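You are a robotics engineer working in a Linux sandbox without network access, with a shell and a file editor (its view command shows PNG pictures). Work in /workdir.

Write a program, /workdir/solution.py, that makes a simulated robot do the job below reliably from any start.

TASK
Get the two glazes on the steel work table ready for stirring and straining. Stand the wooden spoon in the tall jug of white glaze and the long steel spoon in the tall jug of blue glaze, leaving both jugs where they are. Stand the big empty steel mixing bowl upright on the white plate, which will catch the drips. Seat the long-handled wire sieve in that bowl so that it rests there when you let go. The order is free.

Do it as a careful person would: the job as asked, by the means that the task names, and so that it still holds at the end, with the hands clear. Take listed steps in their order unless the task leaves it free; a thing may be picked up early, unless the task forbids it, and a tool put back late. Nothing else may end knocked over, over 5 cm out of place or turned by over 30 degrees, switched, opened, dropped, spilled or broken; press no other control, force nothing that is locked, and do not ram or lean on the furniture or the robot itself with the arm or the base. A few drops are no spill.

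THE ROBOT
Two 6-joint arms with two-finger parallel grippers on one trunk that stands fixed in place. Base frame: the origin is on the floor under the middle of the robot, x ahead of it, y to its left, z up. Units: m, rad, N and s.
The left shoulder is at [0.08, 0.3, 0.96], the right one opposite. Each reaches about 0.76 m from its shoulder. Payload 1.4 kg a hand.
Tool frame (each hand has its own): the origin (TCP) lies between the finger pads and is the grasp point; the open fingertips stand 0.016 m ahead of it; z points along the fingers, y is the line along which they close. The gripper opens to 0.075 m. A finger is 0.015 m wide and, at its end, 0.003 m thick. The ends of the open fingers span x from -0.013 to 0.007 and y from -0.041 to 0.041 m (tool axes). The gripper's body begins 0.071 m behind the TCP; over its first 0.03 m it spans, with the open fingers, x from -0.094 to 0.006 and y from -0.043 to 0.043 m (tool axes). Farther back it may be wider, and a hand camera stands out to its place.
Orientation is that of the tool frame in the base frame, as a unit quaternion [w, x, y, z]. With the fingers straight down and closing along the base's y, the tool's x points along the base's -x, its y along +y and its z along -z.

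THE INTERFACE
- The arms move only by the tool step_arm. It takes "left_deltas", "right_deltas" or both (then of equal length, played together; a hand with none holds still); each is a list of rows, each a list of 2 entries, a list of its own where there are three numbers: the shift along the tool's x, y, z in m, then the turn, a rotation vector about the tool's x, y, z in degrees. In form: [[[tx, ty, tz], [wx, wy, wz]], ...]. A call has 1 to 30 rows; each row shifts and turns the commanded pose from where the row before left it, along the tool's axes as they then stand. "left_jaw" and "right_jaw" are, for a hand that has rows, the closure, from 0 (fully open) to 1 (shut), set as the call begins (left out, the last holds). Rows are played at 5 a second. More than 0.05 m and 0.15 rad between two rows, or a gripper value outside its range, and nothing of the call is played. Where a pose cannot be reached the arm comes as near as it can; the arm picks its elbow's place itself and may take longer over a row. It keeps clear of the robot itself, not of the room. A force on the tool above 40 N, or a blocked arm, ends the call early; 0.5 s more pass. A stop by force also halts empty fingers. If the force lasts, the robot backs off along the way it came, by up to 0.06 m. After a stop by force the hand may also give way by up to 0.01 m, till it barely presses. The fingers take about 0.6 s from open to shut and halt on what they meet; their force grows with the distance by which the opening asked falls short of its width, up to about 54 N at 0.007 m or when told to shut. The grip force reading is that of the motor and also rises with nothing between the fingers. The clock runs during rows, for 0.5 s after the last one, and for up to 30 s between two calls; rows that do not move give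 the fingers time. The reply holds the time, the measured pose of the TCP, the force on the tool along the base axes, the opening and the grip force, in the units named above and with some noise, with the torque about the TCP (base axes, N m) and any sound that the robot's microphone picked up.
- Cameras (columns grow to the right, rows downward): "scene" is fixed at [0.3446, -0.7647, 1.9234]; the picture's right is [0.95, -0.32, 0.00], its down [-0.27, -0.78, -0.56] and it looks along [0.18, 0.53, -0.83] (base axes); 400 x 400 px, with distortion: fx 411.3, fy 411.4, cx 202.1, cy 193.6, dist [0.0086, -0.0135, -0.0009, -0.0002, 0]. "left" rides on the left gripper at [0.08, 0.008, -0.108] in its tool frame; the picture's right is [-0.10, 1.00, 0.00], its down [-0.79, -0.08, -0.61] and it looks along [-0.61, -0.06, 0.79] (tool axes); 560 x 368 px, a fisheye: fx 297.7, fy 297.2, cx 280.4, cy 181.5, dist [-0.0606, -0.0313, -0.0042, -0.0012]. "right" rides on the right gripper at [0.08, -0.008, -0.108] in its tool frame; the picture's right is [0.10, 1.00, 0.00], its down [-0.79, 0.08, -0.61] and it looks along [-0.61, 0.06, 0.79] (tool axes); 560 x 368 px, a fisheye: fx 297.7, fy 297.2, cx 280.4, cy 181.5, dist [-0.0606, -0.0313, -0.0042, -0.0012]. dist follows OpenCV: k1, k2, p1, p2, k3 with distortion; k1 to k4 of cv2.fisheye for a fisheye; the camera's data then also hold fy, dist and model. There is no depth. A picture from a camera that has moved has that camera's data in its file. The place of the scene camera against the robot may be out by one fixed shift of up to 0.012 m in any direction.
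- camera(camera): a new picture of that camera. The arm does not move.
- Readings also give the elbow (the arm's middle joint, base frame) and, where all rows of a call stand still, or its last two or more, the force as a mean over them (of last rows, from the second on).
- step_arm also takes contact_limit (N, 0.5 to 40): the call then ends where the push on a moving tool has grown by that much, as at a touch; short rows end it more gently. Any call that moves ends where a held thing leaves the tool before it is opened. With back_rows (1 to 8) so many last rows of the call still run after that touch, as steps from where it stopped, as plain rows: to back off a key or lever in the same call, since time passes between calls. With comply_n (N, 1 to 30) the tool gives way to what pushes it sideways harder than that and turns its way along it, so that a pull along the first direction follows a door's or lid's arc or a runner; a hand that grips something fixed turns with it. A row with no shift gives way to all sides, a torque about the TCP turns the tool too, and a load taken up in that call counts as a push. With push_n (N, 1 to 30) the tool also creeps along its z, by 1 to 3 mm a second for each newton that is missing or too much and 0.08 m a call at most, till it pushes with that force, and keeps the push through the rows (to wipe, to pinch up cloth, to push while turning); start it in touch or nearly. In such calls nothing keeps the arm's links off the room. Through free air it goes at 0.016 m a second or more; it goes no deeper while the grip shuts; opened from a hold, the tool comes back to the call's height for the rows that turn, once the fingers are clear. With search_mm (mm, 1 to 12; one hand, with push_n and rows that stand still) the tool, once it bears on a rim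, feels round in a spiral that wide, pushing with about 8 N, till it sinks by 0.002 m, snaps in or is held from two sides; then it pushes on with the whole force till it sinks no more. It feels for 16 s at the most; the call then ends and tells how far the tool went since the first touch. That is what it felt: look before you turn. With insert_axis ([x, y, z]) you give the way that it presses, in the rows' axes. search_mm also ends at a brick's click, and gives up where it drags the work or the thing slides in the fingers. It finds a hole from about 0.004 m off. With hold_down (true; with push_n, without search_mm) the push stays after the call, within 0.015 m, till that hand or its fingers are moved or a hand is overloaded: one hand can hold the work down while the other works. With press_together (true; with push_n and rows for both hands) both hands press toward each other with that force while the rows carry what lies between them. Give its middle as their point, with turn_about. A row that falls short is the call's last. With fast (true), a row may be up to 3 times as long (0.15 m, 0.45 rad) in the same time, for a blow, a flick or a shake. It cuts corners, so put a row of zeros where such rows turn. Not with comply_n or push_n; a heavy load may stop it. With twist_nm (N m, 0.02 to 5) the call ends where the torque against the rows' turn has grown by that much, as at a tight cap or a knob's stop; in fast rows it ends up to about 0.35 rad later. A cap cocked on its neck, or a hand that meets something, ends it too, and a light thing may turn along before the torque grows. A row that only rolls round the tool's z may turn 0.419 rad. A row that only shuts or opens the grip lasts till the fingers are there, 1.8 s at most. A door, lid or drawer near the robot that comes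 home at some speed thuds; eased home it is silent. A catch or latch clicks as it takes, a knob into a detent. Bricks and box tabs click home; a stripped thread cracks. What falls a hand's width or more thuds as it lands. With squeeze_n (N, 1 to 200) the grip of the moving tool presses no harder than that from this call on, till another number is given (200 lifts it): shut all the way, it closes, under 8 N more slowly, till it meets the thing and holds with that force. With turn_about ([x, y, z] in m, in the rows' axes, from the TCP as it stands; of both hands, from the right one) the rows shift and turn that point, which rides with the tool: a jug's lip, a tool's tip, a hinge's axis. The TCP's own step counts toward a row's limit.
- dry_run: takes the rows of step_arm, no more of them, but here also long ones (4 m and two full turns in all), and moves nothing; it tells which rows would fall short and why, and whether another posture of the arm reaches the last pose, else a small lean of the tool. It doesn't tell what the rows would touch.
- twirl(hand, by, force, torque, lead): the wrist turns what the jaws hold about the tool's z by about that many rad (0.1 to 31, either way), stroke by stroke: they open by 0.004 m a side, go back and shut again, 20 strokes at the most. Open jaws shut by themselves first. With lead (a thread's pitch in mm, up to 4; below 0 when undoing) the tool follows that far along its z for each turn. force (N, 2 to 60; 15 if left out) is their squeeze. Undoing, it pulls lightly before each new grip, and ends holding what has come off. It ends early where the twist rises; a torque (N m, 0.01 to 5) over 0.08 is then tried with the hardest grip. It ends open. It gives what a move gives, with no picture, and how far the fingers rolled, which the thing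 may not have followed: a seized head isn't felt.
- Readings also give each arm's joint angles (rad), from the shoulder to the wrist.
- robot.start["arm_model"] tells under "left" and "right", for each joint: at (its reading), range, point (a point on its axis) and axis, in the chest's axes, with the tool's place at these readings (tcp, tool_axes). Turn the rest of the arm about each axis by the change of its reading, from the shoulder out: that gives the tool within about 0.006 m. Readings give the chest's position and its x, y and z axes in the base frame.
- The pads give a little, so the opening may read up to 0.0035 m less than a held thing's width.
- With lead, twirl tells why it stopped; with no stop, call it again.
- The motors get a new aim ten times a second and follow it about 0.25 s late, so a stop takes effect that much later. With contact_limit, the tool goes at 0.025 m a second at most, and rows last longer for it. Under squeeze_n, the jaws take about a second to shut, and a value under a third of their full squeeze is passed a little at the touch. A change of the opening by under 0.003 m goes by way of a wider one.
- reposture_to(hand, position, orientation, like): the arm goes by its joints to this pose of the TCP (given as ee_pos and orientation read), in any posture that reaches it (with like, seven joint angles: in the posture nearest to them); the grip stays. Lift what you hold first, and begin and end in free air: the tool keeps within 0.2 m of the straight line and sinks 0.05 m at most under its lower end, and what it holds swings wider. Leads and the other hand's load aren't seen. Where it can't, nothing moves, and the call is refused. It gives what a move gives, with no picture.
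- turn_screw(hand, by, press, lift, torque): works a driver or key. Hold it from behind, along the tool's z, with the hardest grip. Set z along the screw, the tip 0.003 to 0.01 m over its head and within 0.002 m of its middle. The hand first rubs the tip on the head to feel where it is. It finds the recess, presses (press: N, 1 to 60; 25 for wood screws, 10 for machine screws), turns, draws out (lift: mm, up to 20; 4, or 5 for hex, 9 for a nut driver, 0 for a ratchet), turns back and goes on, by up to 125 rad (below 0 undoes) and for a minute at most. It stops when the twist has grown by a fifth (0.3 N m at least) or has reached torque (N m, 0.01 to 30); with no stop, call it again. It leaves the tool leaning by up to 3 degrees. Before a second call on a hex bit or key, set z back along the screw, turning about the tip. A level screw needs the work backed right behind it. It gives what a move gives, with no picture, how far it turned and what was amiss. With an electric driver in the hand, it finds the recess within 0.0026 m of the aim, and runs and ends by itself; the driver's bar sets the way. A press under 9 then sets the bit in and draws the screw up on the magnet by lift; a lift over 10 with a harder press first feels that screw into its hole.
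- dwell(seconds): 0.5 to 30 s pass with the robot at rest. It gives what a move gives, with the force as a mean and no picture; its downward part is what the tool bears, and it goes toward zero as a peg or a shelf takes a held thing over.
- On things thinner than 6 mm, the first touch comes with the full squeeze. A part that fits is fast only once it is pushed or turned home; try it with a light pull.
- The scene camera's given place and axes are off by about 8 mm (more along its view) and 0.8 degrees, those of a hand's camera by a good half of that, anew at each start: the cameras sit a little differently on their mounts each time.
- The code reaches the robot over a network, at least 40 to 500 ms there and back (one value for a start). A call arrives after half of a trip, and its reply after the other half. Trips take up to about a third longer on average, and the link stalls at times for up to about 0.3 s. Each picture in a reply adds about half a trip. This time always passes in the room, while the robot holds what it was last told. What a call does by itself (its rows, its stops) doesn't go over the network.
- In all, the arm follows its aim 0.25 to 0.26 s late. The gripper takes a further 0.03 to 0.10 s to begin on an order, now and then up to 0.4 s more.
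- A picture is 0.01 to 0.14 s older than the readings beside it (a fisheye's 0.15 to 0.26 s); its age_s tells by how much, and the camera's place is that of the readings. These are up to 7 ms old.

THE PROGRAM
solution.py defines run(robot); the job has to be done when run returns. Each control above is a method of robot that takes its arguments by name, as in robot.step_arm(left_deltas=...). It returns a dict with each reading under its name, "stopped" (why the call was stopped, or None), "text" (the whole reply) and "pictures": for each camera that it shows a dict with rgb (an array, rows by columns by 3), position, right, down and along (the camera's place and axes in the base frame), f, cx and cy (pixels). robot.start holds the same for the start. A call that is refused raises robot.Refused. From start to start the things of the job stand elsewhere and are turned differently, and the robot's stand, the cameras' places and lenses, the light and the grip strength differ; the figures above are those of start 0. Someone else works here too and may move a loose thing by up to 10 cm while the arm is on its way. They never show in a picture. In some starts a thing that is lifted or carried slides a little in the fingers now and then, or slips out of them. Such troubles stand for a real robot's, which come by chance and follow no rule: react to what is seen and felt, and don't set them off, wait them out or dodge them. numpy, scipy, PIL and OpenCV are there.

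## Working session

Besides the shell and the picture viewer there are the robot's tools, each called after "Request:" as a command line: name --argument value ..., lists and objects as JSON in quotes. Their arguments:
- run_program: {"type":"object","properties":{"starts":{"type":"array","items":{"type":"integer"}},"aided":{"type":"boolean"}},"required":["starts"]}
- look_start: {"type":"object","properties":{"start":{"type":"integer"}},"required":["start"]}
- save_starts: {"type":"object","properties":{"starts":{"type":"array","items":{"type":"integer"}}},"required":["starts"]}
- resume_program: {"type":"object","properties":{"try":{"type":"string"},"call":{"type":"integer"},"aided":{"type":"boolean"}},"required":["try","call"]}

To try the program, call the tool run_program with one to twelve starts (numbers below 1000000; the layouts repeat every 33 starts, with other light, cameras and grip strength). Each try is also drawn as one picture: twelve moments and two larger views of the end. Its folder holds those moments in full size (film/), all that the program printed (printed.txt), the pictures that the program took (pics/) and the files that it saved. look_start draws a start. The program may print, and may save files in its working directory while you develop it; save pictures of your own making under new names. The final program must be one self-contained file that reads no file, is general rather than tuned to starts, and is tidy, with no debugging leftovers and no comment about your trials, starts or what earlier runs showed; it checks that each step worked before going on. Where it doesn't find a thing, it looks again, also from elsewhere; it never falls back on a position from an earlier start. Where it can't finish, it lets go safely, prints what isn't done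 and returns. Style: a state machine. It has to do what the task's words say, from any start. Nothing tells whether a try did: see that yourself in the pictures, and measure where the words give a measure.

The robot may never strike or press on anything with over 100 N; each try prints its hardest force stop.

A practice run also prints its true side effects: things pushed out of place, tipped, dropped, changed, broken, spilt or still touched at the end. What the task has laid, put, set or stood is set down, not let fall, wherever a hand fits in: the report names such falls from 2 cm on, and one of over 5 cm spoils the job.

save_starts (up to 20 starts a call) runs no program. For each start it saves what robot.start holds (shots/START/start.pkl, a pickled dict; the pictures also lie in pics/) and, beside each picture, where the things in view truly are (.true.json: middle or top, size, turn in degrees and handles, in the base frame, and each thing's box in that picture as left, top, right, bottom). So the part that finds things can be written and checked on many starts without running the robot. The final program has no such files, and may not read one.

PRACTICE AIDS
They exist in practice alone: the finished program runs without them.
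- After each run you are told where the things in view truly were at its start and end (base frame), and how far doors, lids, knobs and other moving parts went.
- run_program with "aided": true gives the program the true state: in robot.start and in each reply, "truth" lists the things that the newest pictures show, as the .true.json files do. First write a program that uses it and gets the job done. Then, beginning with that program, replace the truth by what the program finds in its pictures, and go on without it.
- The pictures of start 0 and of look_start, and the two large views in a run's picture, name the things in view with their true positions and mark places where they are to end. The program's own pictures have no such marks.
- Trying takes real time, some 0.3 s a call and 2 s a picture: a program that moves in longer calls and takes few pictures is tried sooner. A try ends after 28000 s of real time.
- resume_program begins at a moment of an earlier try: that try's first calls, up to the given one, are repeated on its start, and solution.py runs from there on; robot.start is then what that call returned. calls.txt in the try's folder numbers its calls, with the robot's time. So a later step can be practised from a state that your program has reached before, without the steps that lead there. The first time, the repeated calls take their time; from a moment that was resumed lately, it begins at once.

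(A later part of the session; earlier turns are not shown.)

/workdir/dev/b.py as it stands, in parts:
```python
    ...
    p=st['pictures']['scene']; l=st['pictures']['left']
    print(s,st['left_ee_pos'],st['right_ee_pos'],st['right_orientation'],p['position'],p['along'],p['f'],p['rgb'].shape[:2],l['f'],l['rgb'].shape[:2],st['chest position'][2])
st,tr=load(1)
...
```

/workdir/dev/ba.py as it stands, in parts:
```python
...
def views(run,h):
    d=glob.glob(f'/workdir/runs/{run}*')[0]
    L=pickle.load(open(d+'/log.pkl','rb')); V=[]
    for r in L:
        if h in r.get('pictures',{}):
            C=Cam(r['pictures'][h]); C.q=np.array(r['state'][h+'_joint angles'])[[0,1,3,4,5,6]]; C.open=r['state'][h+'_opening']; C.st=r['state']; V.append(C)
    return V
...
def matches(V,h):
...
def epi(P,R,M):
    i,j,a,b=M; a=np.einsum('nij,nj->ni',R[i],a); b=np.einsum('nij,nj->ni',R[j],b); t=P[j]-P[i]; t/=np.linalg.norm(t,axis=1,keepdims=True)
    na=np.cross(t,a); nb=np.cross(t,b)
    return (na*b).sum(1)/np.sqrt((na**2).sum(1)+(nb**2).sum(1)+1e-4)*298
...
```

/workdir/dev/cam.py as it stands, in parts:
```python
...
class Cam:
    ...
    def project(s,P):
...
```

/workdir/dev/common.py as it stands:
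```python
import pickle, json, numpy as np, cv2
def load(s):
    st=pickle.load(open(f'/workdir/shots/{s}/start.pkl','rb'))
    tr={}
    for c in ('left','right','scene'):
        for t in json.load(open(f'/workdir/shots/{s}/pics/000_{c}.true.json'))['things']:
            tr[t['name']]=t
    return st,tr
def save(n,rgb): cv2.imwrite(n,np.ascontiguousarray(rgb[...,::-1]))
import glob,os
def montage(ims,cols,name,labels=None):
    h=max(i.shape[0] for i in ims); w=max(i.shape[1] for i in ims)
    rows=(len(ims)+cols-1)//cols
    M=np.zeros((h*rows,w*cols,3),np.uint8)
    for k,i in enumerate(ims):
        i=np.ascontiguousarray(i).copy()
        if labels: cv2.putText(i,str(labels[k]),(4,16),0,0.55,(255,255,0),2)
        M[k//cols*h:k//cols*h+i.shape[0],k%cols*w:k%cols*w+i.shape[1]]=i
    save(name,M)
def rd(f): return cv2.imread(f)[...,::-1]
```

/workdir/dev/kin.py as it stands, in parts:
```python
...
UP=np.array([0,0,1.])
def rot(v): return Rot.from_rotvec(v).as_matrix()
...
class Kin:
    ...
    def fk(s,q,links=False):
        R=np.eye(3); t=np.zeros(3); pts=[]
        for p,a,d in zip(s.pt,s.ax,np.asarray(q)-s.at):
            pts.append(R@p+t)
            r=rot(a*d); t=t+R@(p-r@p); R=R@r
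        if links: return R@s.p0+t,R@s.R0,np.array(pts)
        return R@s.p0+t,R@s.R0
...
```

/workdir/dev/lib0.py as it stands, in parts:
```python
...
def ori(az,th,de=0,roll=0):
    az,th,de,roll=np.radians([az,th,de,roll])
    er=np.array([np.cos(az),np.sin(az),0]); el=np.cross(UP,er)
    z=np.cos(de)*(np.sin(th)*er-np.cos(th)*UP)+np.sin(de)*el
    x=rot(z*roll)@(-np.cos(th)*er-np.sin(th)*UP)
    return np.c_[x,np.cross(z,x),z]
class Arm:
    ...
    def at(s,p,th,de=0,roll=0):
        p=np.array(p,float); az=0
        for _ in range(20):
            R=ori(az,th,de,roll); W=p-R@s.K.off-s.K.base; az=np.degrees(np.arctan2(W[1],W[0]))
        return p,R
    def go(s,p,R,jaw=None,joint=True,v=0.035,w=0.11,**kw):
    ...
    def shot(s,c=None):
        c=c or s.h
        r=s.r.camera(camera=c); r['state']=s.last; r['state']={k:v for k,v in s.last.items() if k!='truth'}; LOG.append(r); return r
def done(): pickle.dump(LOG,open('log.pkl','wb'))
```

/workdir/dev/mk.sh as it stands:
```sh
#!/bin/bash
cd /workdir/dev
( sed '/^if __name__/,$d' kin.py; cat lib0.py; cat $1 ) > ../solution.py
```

View /workdir/dev/m0.png

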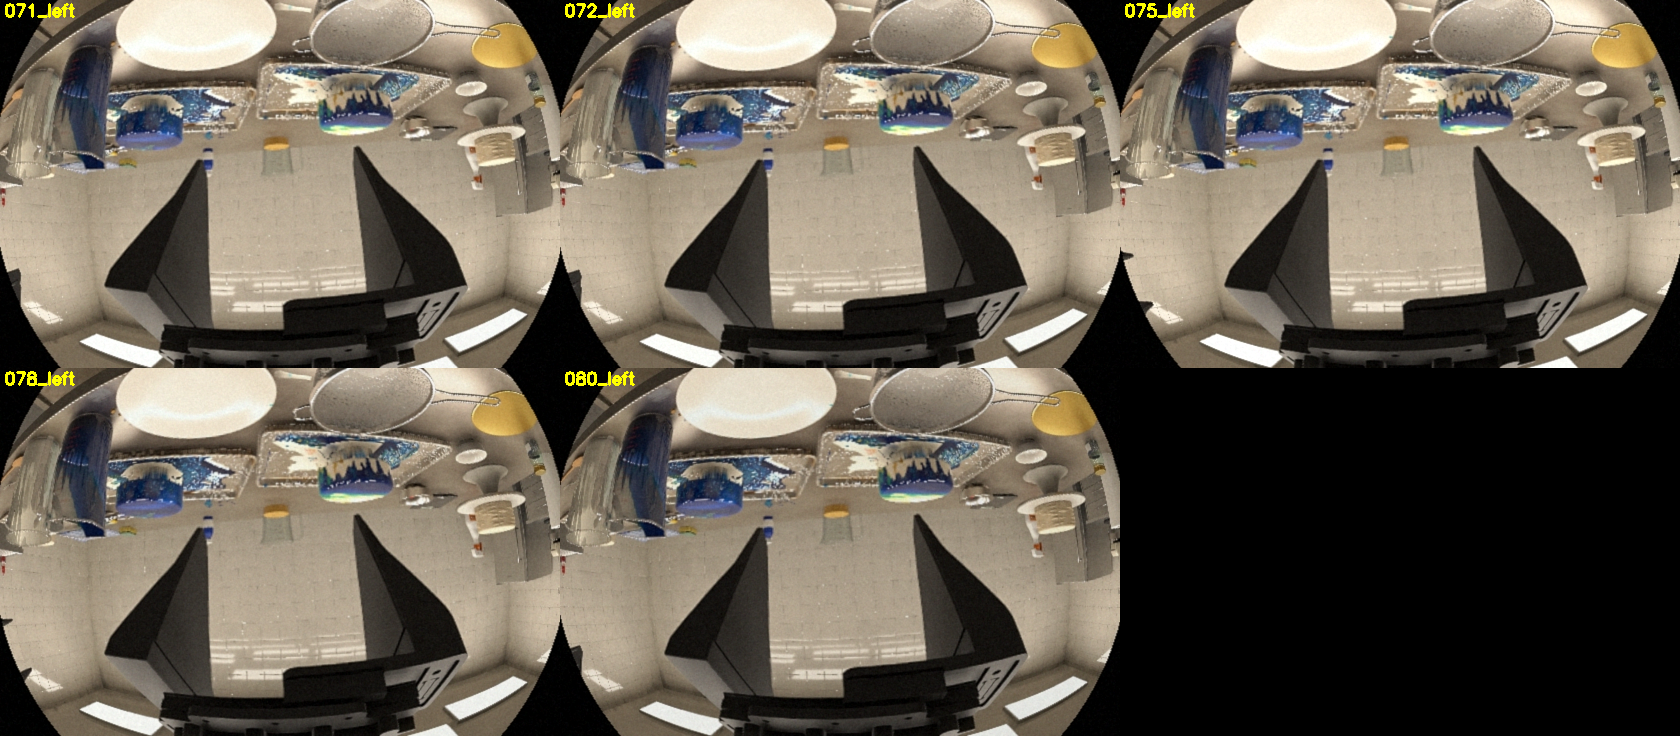

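```bash
cd /workdir/dev; cat > ba2.py <<'E'
from ba import *
def torques(K,q):
    p,R,pts=K.fk(q,True)
    Rr=np.eye(3); ax=[]
    for a,d in zip(K.ax,q-K.at): ax.append(Rr@a); Rr=Rr@rot(a*d)
    W=p-R@K.off
    masses=[(1,1.4,(pts[1]+pts[2])/2),(2,1.0,(pts[2]+pts[3])/2),(3,0.45,(pts[3]+pts[4])/2),(4,0.4,W),(5,0.8,p+R@[-0.035,0,-0.1])]
    t=np.zeros(6)
    for j in range(6):
        for k,m,c in masses:
            if k>=j: t[j]+=np.cross(c-pts[j],-9.81*m*UP)@ax[j]
    return t
def solve(f,x,sig,scales=(8,4,2,1,0.7)):
    for sc in scales:
        for it in range(3):
            r=f(x); w=1/(1+(r/sc)**2)/max(sc,1)
            J=np.array([(f(x+d*1e-3)-r)/1e-3 for d in np.diag(sig)]).T*w[:,None]
            x=x-sig*np.linalg.solve(J.T@J+np.eye(len(x)),J.T@(r*w)+x/sig)
    return x
if __name__=='__main__':
  h='right'
  for s in (0,4):
    st,tr=load(s)
    K=Kin(st,h); V=views(f'006_start{s}',h); M=matches(V,h)
    T=[K.fk(C.q) for C in V]; tq=np.array([torques(K,C.q) for C in V])
    keep=np.array([np.linalg.norm(V[i].p-V[j].p)>0.01 for i,j in zip(M[0],M[1])]); M=[m[keep] for m in M]
    loc=[(R.T@(C.p-p),R.T@C.R) for C,(p,R) in zip(V,T)]
    def poses(x):
        P=[];Rs=[]
        for k,(C,(lp,lR)) in enumerate(zip(V,loc)):
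            dq=x[:6]+x[12:18]*tq[k]+x[18:24]*np.tanh(tq[k]/0.03)
            if len(x)>24: dq=dq+x[24+6*k:30+6*k]
            p,R=K.fk(C.q+dq); P.append(p+R@(lp+x[6:9])); Rs.append(R@rot(x[9:12])@lR)
        return np.array(P),np.array(Rs)
    f=lambda x:epi(*poses(x),M)
    x=np.zeros(24)
    for name,s1,s2 in (('off',1e-6,1e-6),('sag',1,1e-6),('sag+bl',1,0.01)):
        sig=np.r_[[0.03]*6,[0.003]*3,[0.006]*3,np.array([1e-3,.003,.003,.02,.02,.02])*s1,[s2]*6]
        x=solve(f,x,sig); e=f(x); ok=abs(e)<3
        print(s,name,len(e),ok.sum(),(abs(e)<0.5).sum(),np.median(abs(e[ok])).round(3),np.degrees(x[:6]),x[6:9]*1000,np.degrees(x[9:12]),np.degrees(x[12:18]),np.degrees(x[18:24]))
    M=[m[abs(e)<6] for m in M]
    sig=np.r_[sig,[0.005]*(6*len(V))]; x=solve(f,np.r_[x,np.zeros(6*len(V))],sig,(1,0.7)); e=f(x); ok=abs(e)<3
    print(s,'free',len(e),ok.sum(),(abs(e)<0.5).sum(),np.median(abs(e[ok])).round(3))
    for k,C in enumerate(V):
        dq=x[:6]+x[12:18]*tq[k]+x[18:24]*np.tanh(tq[k]/0.03)+x[24+6*k:30+6*k]
        p,R=K.fk(C.q); p2,R2=K.fk(C.q+dq)
        print(k,tq[k,1:],np.degrees([dq[0],dq[1]+dq[2]+dq[3],dq[4],dq[5]]),(p2-p)*1000,np.degrees(x[24+6*k:30+6*k]))
    pickle.dump(poses(x),open(f'free{s}.pkl','wb'))
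E
time python3 ba2.py
```

```text
0 off 13520 6400 2258 0.788 [ 0.    1.13 -1.01  0.95  0.2   2.88] [1.68 2.49 1.45] [-0.03  0.26  0.04] [ 0.  0.  0.  0. -0.  0.] [ 0.  0. -0.  0. -0.  0.]
0 sag 13520 6447 2372 0.73 [ 0.   -0.29 -0.21  0.16  0.05  2.98] [1.81 2.99 4.26] [0.04 0.38 0.03] [0.   0.09 0.14 0.58 0.63 0.81] [ 0. -0. -0.  0.  0.  0.]
0 sag+bl 13520 6435 2425 0.72 [-0.   -0.1  -0.64  0.18  0.02  2.99] [1.96 3.1  4.04] [0.06 0.46 0.03] [ 0.    0.09  0.22  0.6   0.23 -0.22] [ 0.   -0.01 -0.07  0.02  0.13  0.1 ]
0 free 7248 6509 3348 0.478
0 [ 2.32  5.07  1.09 -0.    0.  ] [ 0.03  1.07 -0.06  2.85] [-0.96  3.06 -3.71] [ 0.03  0.09  0.05 -0.   -0.07 -0.02]
1 [ 4.41  5.28  0.79 -0.    0.  ] [-0.19  1.02  0.08  2.96] [-1.43  1.68 -3.14] [-0.19  0.05  0.01 -0.02  0.06  0.09]
2 [ 6.05  5.3   0.43 -0.   -0.  ] [ 0.12  0.7  -0.01  2.85] [-0.12  3.12 -1.57] [ 0.12 -0.04 -0.19 -0.03 -0.03 -0.03]
3 [ 5.98  5.25  0.65 -0.03  0.01] [-0.16  1.16 -0.03  3.01] [-3.05  2.31 -3.84] [-0.16 -0.04  0.06  0.11  0.03  0.14]
4 [ 5.99  5.32  0.8  -0.05  0.03] [ 0.12  1.14 -0.05  2.99] [-2.46  3.   -5.07] [ 0.12  0.06 -0.02  0.02  0.02  0.12]
5 [ 6.8   5.44  0.84 -0.06  0.03] [-0.09  1.15 -0.22  2.84] [-3.03  1.22 -6.11] [-0.09  0.02  0.01 -0.03 -0.14 -0.03]
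6 [ 6.87  5.71  0.79 -0.25  0.03] [-0.1   1.16 -0.07  2.9 ] [-3.52  0.24 -5.81] [-0.1  -0.04  0.04  0.    0.01  0.03]
7 [ 6.34  5.8   0.94 -0.2   0.03] [ 0.    1.11 -0.11  2.72] [-3.32  0.52 -5.63] [ 0.   -0.12  0.04  0.01 -0.03 -0.15]
8 [7.43 5.6  0.96 0.09 0.04] [0.1  1.33 0.27 2.73] [-2.28  1.72 -7.78] [ 0.1   0.08  0.04 -0.04  0.15 -0.14]
9 [8.6  5.33 0.81 0.17 0.02] [0.02 1.27 0.07 2.77] [-1.99  2.94 -5.91] [ 0.02 -0.03  0.01  0.04 -0.05 -0.1 ]
10 [ 5.3   5.7   1.25 -0.04  0.05] [-0.18  1.26 -0.03  3.1 ] [-2.85 -0.95 -7.88] [-0.18  0.07 -0.02  0.    0.04  0.23]
11 [ 5.05  5.68  1.39 -0.03  0.06] [-0.14  1.31  0.05  2.95] [-2.29 -1.41 -8.39] [-0.14 -0.04  0.05  0.05  0.11  0.08]
12 [ 3.42  5.55  1.29 -0.13  0.05] [-0.05  1.14 -0.07  2.85] [-1.33 -0.53 -6.96] [-0.05  0.12  0.02 -0.1   0.01 -0.02]
13 [ 2.69  4.96  1.3  -0.04  0.05] [0.06 1.17 0.01 2.85] [-2.22  1.38 -6.54] [ 0.06  0.08  0.03  0.02  0.08 -0.02]
14 [ 2.55  4.8   1.21 -0.02  0.03] [ 0.09  0.89 -0.1   2.75] [-2.09  2.94 -4.21] [ 0.09 -0.03  0.02 -0.08 -0.05 -0.12]
15 [2.11 4.63 1.11 0.   0.  ] [0.11 0.6  0.02 2.74] [-1.47  2.87 -1.74] [ 0.11 -0.07 -0.1  -0.15 -0.   -0.13]
16 [ 2.3   4.74  1.2   0.02 -0.03] [ 0.15  0.98 -0.04  2.74] [-0.78  2.84 -2.46] [ 0.15 -0.   -0.02  0.04 -0.13 -0.13]
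17 [ 2.67  4.76  1.23  0.04 -0.05] [-0.04  0.94  0.16  2.66] [-1.58  0.36 -1.9 ] [-0.04 -0.18 -0.02  0.14  0.05 -0.22]
18 [ 3.94  5.24  1.25  0.04 -0.05] [-0.03  1.04  0.15  2.99] [ 0.05 -1.11 -2.8 ] [-0.03 -0.02 -0.05  0.01  0.04  0.12]
19 [ 4.18  5.51  1.19  0.18 -0.05] [0.06 1.1  0.07 3.05] [ 0.92 -0.58 -3.02] [ 0.06  0.04 -0.03 -0.02 -0.05  0.17]
20 [ 4.78  5.55  0.97  0.19 -0.03] [0.12 1.01 0.11 2.85] [-0.19 -0.24 -3.03] [ 0.12 -0.11  0.02  0.03 -0.01 -0.03]
21 [ 7.2   5.52  0.73  0.15 -0.03] [0.06 1.13 0.08 2.86] [ 0.28  0.06 -3.64] [ 0.06 -0.05  0.01  0.02 -0.04 -0.01]
22 [ 7.76  5.9   0.75  0.07 -0.03] [-0.02  1.24  0.19  2.97] [-0.88 -0.48 -4.22] [-0.02 -0.08  0.    0.12  0.07  0.09]
23 [ 9.02  5.52  0.39  0.07 -0.01] [0.11 1.11 0.09 2.93] [ 0.51  0.93 -4.24] [ 0.11 -0.02  0.01 -0.02 -0.02  0.06]
24 [ 8.18  5.75  0.57  0.19 -0.03] [0.07 1.23 0.17 2.75] [ 0.7   0.19 -5.09] [ 0.07  0.16 -0.02 -0.07  0.05 -0.13]
25 [ 8.21  5.63  0.6  -0.06 -0.02] [-0.08  1.13 -0.07  3.03] [ 0.    0.16 -4.  ] [-0.08 -0.06  0.02  0.    0.01  0.16]
26 [ 7.58  5.45  0.55  0.04 -0.01] [0.03 1.18 0.09 2.86] [ 0.66  1.41 -4.29] [ 0.03  0.14  0.   -0.06 -0.01 -0.02]
27 [ 6.26  5.3   0.42 -0.    0.  ] [-0.17  1.01 -0.05  2.98] [-1.09  2.17 -2.82] [-0.17  0.01  0.03  0.   -0.07  0.1 ]
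4 off 12098 5937 1702 0.883 [-0.    2.07 -1.78  1.01  0.63 -1.68] [-3.67 -2.66  3.  ] [ 0.38 -0.22  0.  ] [ 0.  0.  0. -0. -0. -0.] [ 0.  0. -0.  0. -0. -0.]
4 sag 12098 5959 1829 0.848 [-0.   -0.27 -0.04  0.23  0.38 -1.62] [-4.4  -2.58  3.97] [0.44 0.12 0.01] [0.   0.13 0.11 0.47 1.07 0.67] [ 0. -0. -0.  0.  0.  0.]
4 sag+bl 12098 5981 1858 0.834 [-0.   -0.2  -0.14  0.07  0.31 -1.62] [-4.8  -2.41  4.1 ] [0.46 0.24 0.  ] [ 0.    0.14  0.18  0.56  0.78 -0.14] [ 0.   -0.02 -0.02  0.01  0.17  0.15]
4 free 6716 6212 3485 0.412
0 [ 2.38  5.03  1.09 -0.    0.  ] [ 0.2   1.87  0.27 -1.52] [ 1.43 -1.69 -6.94] [ 0.2   0.12  0.04 -0.02 -0.03 -0.08]
1 [ 4.4   5.28  0.79 -0.    0.  ] [-0.29  1.68  0.41 -1.35] [-0.47 -3.77 -6.7 ] [-0.29 -0.17  0.15 -0.1   0.09  0.09]
2 [ 6.07  5.31  0.43  0.   -0.  ] [ 0.16  1.75  0.38 -1.66] [ 1.03 -2.16 -7.32] [ 0.16  0.13 -0.09 -0.08  0.05 -0.22]
3 [ 5.94  5.25  0.66 -0.03  0.01] [-0.29  2.47  0.1  -1.22] [-0.14 -2.85 -9.94] [-0.29  0.14  0.24  0.22 -0.05  0.22]
4 [ 5.97  5.32  0.79 -0.05  0.03] [ 0.07  2.15  0.13 -1.23] [ 1.79 -1.04 -9.35] [0.07 0.02 0.06 0.13 0.02 0.2 ]
5 [ 6.79  5.43  0.84 -0.06  0.03] [-0.01  1.99  0.07 -1.55] [ 2.05 -1.03 -9.61] [-0.01 -0.16  0.01  0.11 -0.03 -0.12]
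6 [ 6.87  5.72  0.8  -0.24  0.03] [-0.02  2.11  0.06 -1.4 ] [  3.14  -0.86 -10.69] [-0.02  0.02  0.07 -0.02  0.01  0.03]
7 [ 6.36  5.79  0.93 -0.2   0.03] [ 0.04  1.99  0.07 -1.5 ] [  3.23  -0.35 -10.2 ] [ 0.04 -0.11  0.03  0.02  0.01 -0.07]
8 [7.45 5.6  0.97 0.09 0.04] [ 0.08  2.14  0.49 -1.74] [  2.03  -2.48 -12.02] [ 0.08 -0.07  0.04  0.02 -0.06 -0.31]
9 [8.61 5.32 0.81 0.18 0.02] [ 0.19  1.91  0.6  -1.52] [  2.5   -3.19 -12.13] [ 0.19 -0.   -0.12 -0.14  0.02 -0.09]
10 [ 5.31  5.7   1.25 -0.04  0.05] [-0.3   2.07 -0.04 -1.14] [  3.23  -3.26 -11.46] [-0.3   0.01  0.03 -0.06 -0.17  0.29]
11 [ 5.07  5.68  1.38 -0.03  0.06] [-0.2   2.36  0.3  -1.34] [  4.74  -3.32 -13.06] [-0.2   0.08  0.1   0.07  0.15  0.08]
12 [ 3.43  5.56  1.3  -0.14  0.06] [ 0.12  1.94  0.01 -1.41] [ 5.92  1.16 -8.68] [ 0.12  0.16 -0.07 -0.09 -0.06  0.02]
13 [ 2.69  4.96  1.31 -0.04  0.05] [ 0.06  1.84  0.2  -1.44] [ 4.49 -1.12 -7.37] [ 0.06  0.12 -0.06 -0.06  0.07 -0.01]
14 [ 2.56  4.8   1.21 -0.03  0.03] [ 0.04  1.46  0.14 -1.62] [ 3.32 -1.87 -5.28] [ 0.04  0.02 -0.14 -0.2  -0.03 -0.19]
15 [ 2.02  4.64  1.12 -0.    0.  ] [ 0.01  1.59  0.32 -1.5 ] [ 1.19 -2.31 -5.45] [ 0.01 -0.06 -0.04 -0.    0.   -0.06]
16 [ 2.26  4.73  1.2   0.03 -0.03] [ 0.08  1.72  0.44 -1.57] [ 1.28 -2.31 -7.3 ] [ 0.08 -0.03  0.02 -0.02 -0.04 -0.11]
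17 [ 2.68  4.77  1.22  0.04 -0.05] [-0.12  1.75  0.62 -1.6 ] [ 0.63 -3.08 -8.17] [-0.12 -0.16 -0.05  0.16  0.1  -0.14]
18 [ 3.87  5.2   1.26  0.05 -0.05] [-0.02  1.88  0.65 -1.43] [  2.41  -2.4  -10.15] [-0.02 -0.05 -0.12  0.1   0.12  0.03]
19 [ 4.13  5.51  1.19  0.18 -0.05] [ 0.02  1.9   0.7  -1.37] [  3.09  -2.69 -10.89] [ 0.02 -0.1   0.11 -0.05  0.12  0.09]
20 [ 4.76  5.58  0.97  0.2  -0.03] [ 0.15  1.73  0.48 -1.47] [ 1.59 -0.63 -9.45] [ 0.15 -0.14 -0.02 -0.02 -0.11 -0.01]
21 [ 7.19  5.52  0.73  0.15 -0.03] [ 0.06  2.15  0.31 -1.33] [ -0.02  -0.45 -11.76] [ 0.06 -0.11  0.1   0.13 -0.26  0.13]
22 [ 7.77  5.89  0.75  0.07 -0.03] [-0.1   2.14  0.4  -1.52] [ -1.85  -1.27 -12.42] [-0.1  -0.09 -0.03  0.16 -0.15 -0.06]
23 [ 9.    5.53  0.4   0.07 -0.01] [ 0.21  1.71  0.54 -1.3 ] [ -0.16  -0.32 -11.46] [ 0.21 -0.09 -0.01 -0.23 -0.01  0.15]
24 [ 8.21  5.74  0.57  0.19 -0.03] [ 0.23  2.22  0.85 -1.51] [ -0.67  -0.71 -13.8 ] [ 0.23  0.19 -0.1   0.08  0.27 -0.06]
25 [ 8.21  5.63  0.6  -0.06 -0.02] [-0.21  1.97  0.05 -1.49] [ -1.    -1.74 -11.55] [-0.21 -0.02 -0.04 -0.03 -0.06 -0.03]
26 [ 7.58  5.46  0.56  0.04 -0.01] [-0.02  2.15  0.44 -1.35] [ -0.17  -2.34 -11.49] [-0.02  0.2   0.02 -0.05 -0.08  0.1 ]
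27 [ 6.22  5.3   0.42 -0.    0.  ] [-0.14  1.82  0.44 -1.34] [ 0.22 -3.46 -7.42] [-0.14  0.15 -0.12 -0.01  0.12  0.1 ]
real	0m23.600s
user	0m27.229s
sys	0m1.064s
```

```bash
cd /workdir; python3 - <<'E'
import re
s=open('dev/lib0.py').read()
s=s.replace("""        p=np.array(p,float); az=0
        for _ in range(20):
            R=ori(az,th,de,roll); W=p-R@s.K.off-s.K.base; az=np.degrees(np.arctan2(W[1],W[0]))
        return p,R""","""        p=np.array(p,float); d=(p-s.K.base)[:2]; l=(ori(0,th,de,roll)@s.K.off)[1]
        return p,ori(np.degrees(np.arctan2(d[1],d[0])-np.arcsin(l/np.linalg.norm(d))),th,de,roll)""")
open('dev/lib0.py','w').write(s)
E
cat > dev/e3.py <<'E'
def run(robot):
    L=Arm(robot,'left'); R=Arm(robot,'right')
    for A in (L,R):
        p=A.cmd[0].copy(); p[2]=1.01; A.go(p,A.cmd[1],joint=False)
    L.go(*L.at([0.30,0.3,1.2],50,0,0))
    R.go(*R.at([0.30,-0.3,1.25],60,0,0))
    R.go(*R.at([0.45,-0.2,1.35],90,0,0))
    L.go(*L.at([0.38,0.2,1.35],90,0,90))
    L.go(*L.at([0.38,0.03,1.35],90,-25,90)); L.shot(); L.shot('scene')
    R.go(*R.at([0.45,-0.2,1.35],90,0,90)); L.shot()
    R.go(*R.at([0.45,-0.2,1.35],90,0,-90)); L.shot()
    R.go(*R.at([0.45,-0.2,1.35],90,0,-90),jaw=1.0); R.go(*R.cmd); L.shot()
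    R.go(*R.at([0.45,-0.2,1.35],90,0,0)); L.shot()
    R.go(*R.at([0.45,-0.22,1.25],50,0,0)); L.shot()
    done()
E
dev/mk.sh e3.py
```

```text
(no output)
```

Request:
run_program --starts '[0]'

```text
start 0: the program ran to its end; ended at 32 s after 19 calls; force stops 0; side effects: none; picture: runs/007_start0/film.png
truly, at the start (base frame, m): wooden spoon middle [0.46, -0.43, 0.908], turned 90.0 degrees; white glaze jug middle [0.482, -0.201, 1.002], turned -75.0 degrees; serving spoon middle [0.52, -0.45, 0.911], turned 90.0 degrees; blue glaze jug middle [0.492, -0.068, 1.0], turned 16.0 degrees; steel mixing bowl middle [0.65, -0.45, 0.962], turned 90.0 degrees; plate top [0.515, 0.16, 0.905], turned 90.0 degrees; sieve middle [0.479, 0.481, 0.946], turned 95.0 degrees; white plate middle [0.515, 0.16, 0.913], turned 90.0 degrees; teal gel colour middle [0.478, -0.647, 0.956], turned 85.0 degrees; large sponge crumb middle [0.492, 0.012, 0.904], turned 110.0 degrees; lid middle [0.478, -0.647, 1.008], turned 85.0 degrees; egg yellow gel colour middle [0.49, -0.699, 0.956], turned 100.0 degrees; lid middle [0.49, -0.699, 1.008], turned 100.0 degrees; white gel colour middle [0.478, -0.751, 0.956], turned 115.0 degrees
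truly, at the end (base frame, m): wooden spoon middle [0.46, -0.43, 0.908], turned 90.0 degrees; white glaze jug middle [0.482, -0.201, 1.002], turned -75.0 degrees; griddle stand middle [-1.065, -0.272, 0.325], turned 90.0 degrees; serving spoon middle [0.52, -0.45, 0.911], turned 90.0 degrees; blue glaze jug middle [0.492, -0.068, 1.0], turned 16.0 degrees; steel mixing bowl middle [0.65, -0.45, 0.962], turned 90.0 degrees; plate top [0.515, 0.16, 0.905], turned 90.0 degrees; sieve middle [0.479, 0.481, 0.946], turned 95.0 degrees
left [0.308 0.303 1.01 ] n 4 err [ 0.      0.0008 -0.0037] [-0.   0.7  0. ] None [] 1.4 [-5.0, 0.5, -3.8] [0.01, -0.05, 0.05] 0.075 0.0
right [ 0.294 -0.376  1.01 ] n 4 err [ 0.      0.001  -0.0051] [0.2 0.9 0.1] None [] 2.8 [-4.2, 1.0, -3.1] [0.03, -0.07, 0.01] 0.075 0.2
left [0.3 0.3 1.2] n 8 err [-0.0003  0.0003 -0.004 ] [-0.   1.   0.1] None [] 5.0 [0.9, 1.9, 1.2] [0.01, 0.04, -0.06] 0.075 0.1
right [ 0.3  -0.3   1.25] n 10 err [ 0.0011 -0.002  -0.0039] [-0.5  1.1 -0.2] None [] 7.5 [0.2, -2.9, -1.4] [-0.02, -0.01, 0.04] 0.075 0.0
right [ 0.45 -0.2   1.35] n 7 err [ 0.0011 -0.0016 -0.0022] [-0.2  0.5 -0.1] None [] 9.5 [1.8, 1.9, 5.1] [0.03, 0.08, -0.06] 0.075 0.2
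left [0.38 0.2  1.35] n 19 err [ 0.0008  0.0011 -0.0018] [-0.3  0.7  0.2] None [] 13.9 [0.9, 2.3, -1.6] [-0.08, 0.01, -0.06] 0.075 0.1
left [0.38 0.03 1.35] n 6 err [ 0.0001  0.001  -0.006 ] [0.2 0.7 0.5] None [] 15.7 [-2.3, 2.2, -4.3] [0.03, 0.08, 0.03] 0.075 0.0
right [ 0.45 -0.2   1.35] n 15 err [ 0.0028  0.0014 -0.0026] [-0.6  0.6  0.2] None [] 19.6 [1.8, 1.9, 3.8] [-0.05, 0.1, -0.04] 0.075 0.1
right [ 0.45 -0.2   1.35] n 29 err [ 0.0032 -0.001  -0.0024] [ 0.2  0.4 -0.3] None [] 26.2 [0.7, -0.2, 1.5] [0.02, 0.06, -0.05] 0.075 0.0
right [ 0.45 -0.2   1.35] n 1 err [ 0.0027 -0.0001 -0.0025] [0.3 0.4 0. ] None [] 27.5 [1.0, -0.6, 1.7] [0.02, 0.05, -0.01] 0.0 41.8
right [ 0.45 -0.2   1.35] n 1 err [ 0.0027 -0.0001 -0.0025] [0.3 0.4 0. ] None [] 28.3 [2.1, 1.3, 2.5] [0.02, 0.02, -0.03] 0.0 41.9
right [ 0.45 -0.2   1.35] n 15 err [-0.0003  0.0011 -0.0004] [-0.3 -0.   0.2] None [] 32.1 [-3.2, -0.7, -6.7] [-0.04, -0.11, 0.07] 0.0 41.0
UNREACHABLE right [ 0.45 -0.22  1.25] [0.2  0.43 0.24 1.59 1.57 0.  ] -0.113
```

```bash
cd /workdir/dev; cat > d.py <<'E'
from ba import *
L=pickle.load(open('/workdir/runs/007_start0/log.pkl','rb'))
st,_=load(0); KL=Kin(st,'left'); KR=Kin(st,'right')
ims=[]; last=None
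for r in L:
    if 'right_ee_pos' in r: last=r
    if 'left' in r.get('pictures',{}):
        C=Cam(r['pictures']['left'])
        q=np.array(last['left_joint angles'])[[0,1,3,4,5,6]]; p,R=KL.fk(q); p2,R2=KL.fk(q+np.radians([0,0.5,1,3.2,-2.69,-2.35]))
        C.p=p2+R2@R.T@(C.p-p); C.R=R2@R.T@C.R
        q=np.array(last['right_joint angles'])[[0,1,3,4,5,6]]; p,R=KR.fk(q+np.radians([0,.2,.3,.7,0,2.9]))
        k=0 if abs(R[2,0])>0.6 else 1
        a,b=np.meshgrid(np.arange(-0.34,0.04,0.0005),np.arange(-0.15,0.17,0.0005))
        P=p+a[...,None]*R[:,2]+b[...,None]*R[:,k]
        uv=C.project(P).astype(np.float32); im=cv2.remap(C.rgb,uv[...,0],uv[...,1],cv2.INTER_CUBIC)
        im=(255*(im/255.)**0.55).astype(np.uint8)
        for x in np.arange(-0.3,0.04,0.05): u=int((x+.34)/.0005); cv2.line(im,(u,0),(u,640),(255,0,0) if abs(x)<1e-6 else (0,160,255),1); cv2.putText(im,f'{x:.2f}',(u,630),0,.4,(255,255,0))
        for y in np.arange(-0.1,0.17,0.05): v=int((y+.15)/.0005); cv2.line(im,(0,v),(760,v),(255,0,0) if abs(y)<1e-6 else (0,160,255),1); cv2.putText(im,f'{y:.2f}',(0,v),0,.4,(255,255,0))
        ims.append(im)
montage([ims[i] for i in (0,1,2,4)],2,'m.png')
E
python3 d.py; grep UNRE ../runs/007*/printed.txt
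```

```text
UNREACHABLE right [ 0.45 -0.22  1.25] [0.2  0.43 0.24 1.59 1.57 0.  ] -0.113
```

View /workdir/dev/m.png

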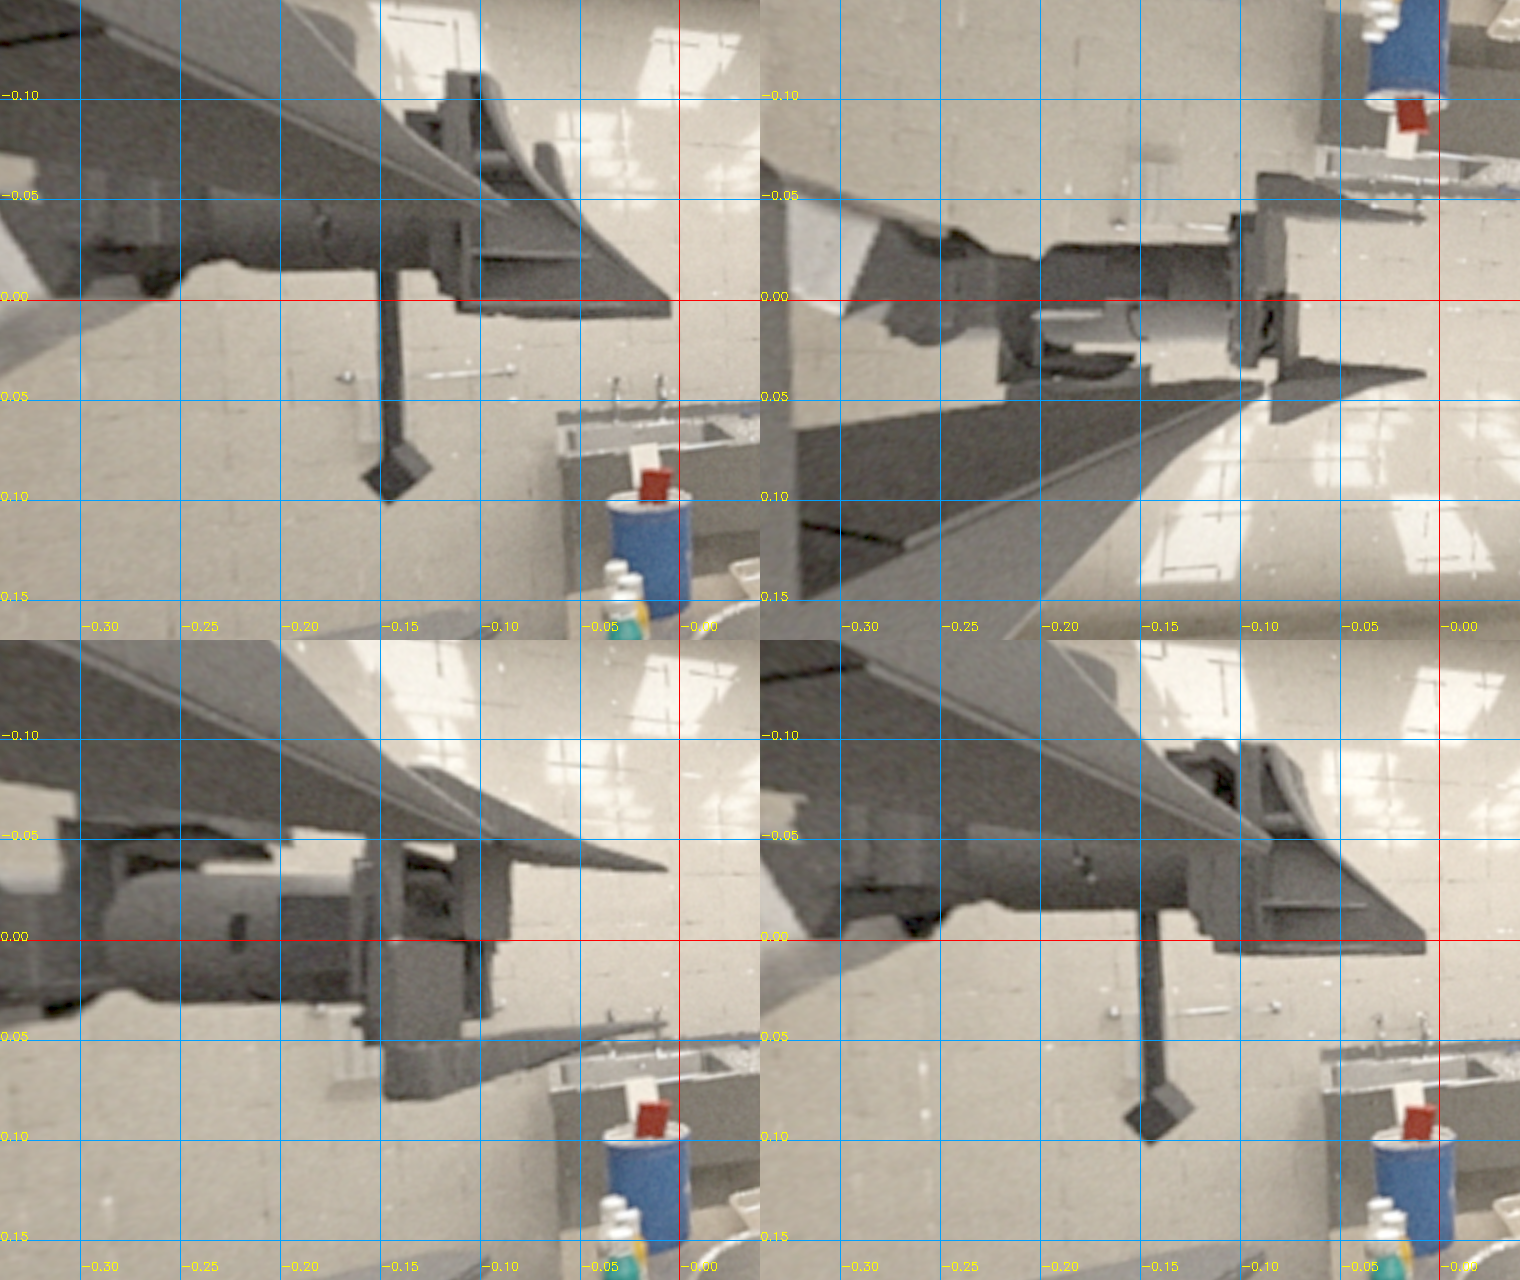

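```bash
cd /workdir/dev; cat > e.py <<'E'
from ba import *
V=views('006_start4','right')
k=[0,2,4,5,6,7,8,9,10,11,12,13,16,17,18,19,20,21,23,24]
montage([cv2.resize(V[i].rgb,None,fx=.75,fy=.75,interpolation=cv2.INTER_AREA) for i in k],4,'m.png',k)
E
python3 e.py
```

```text
(no output)
```

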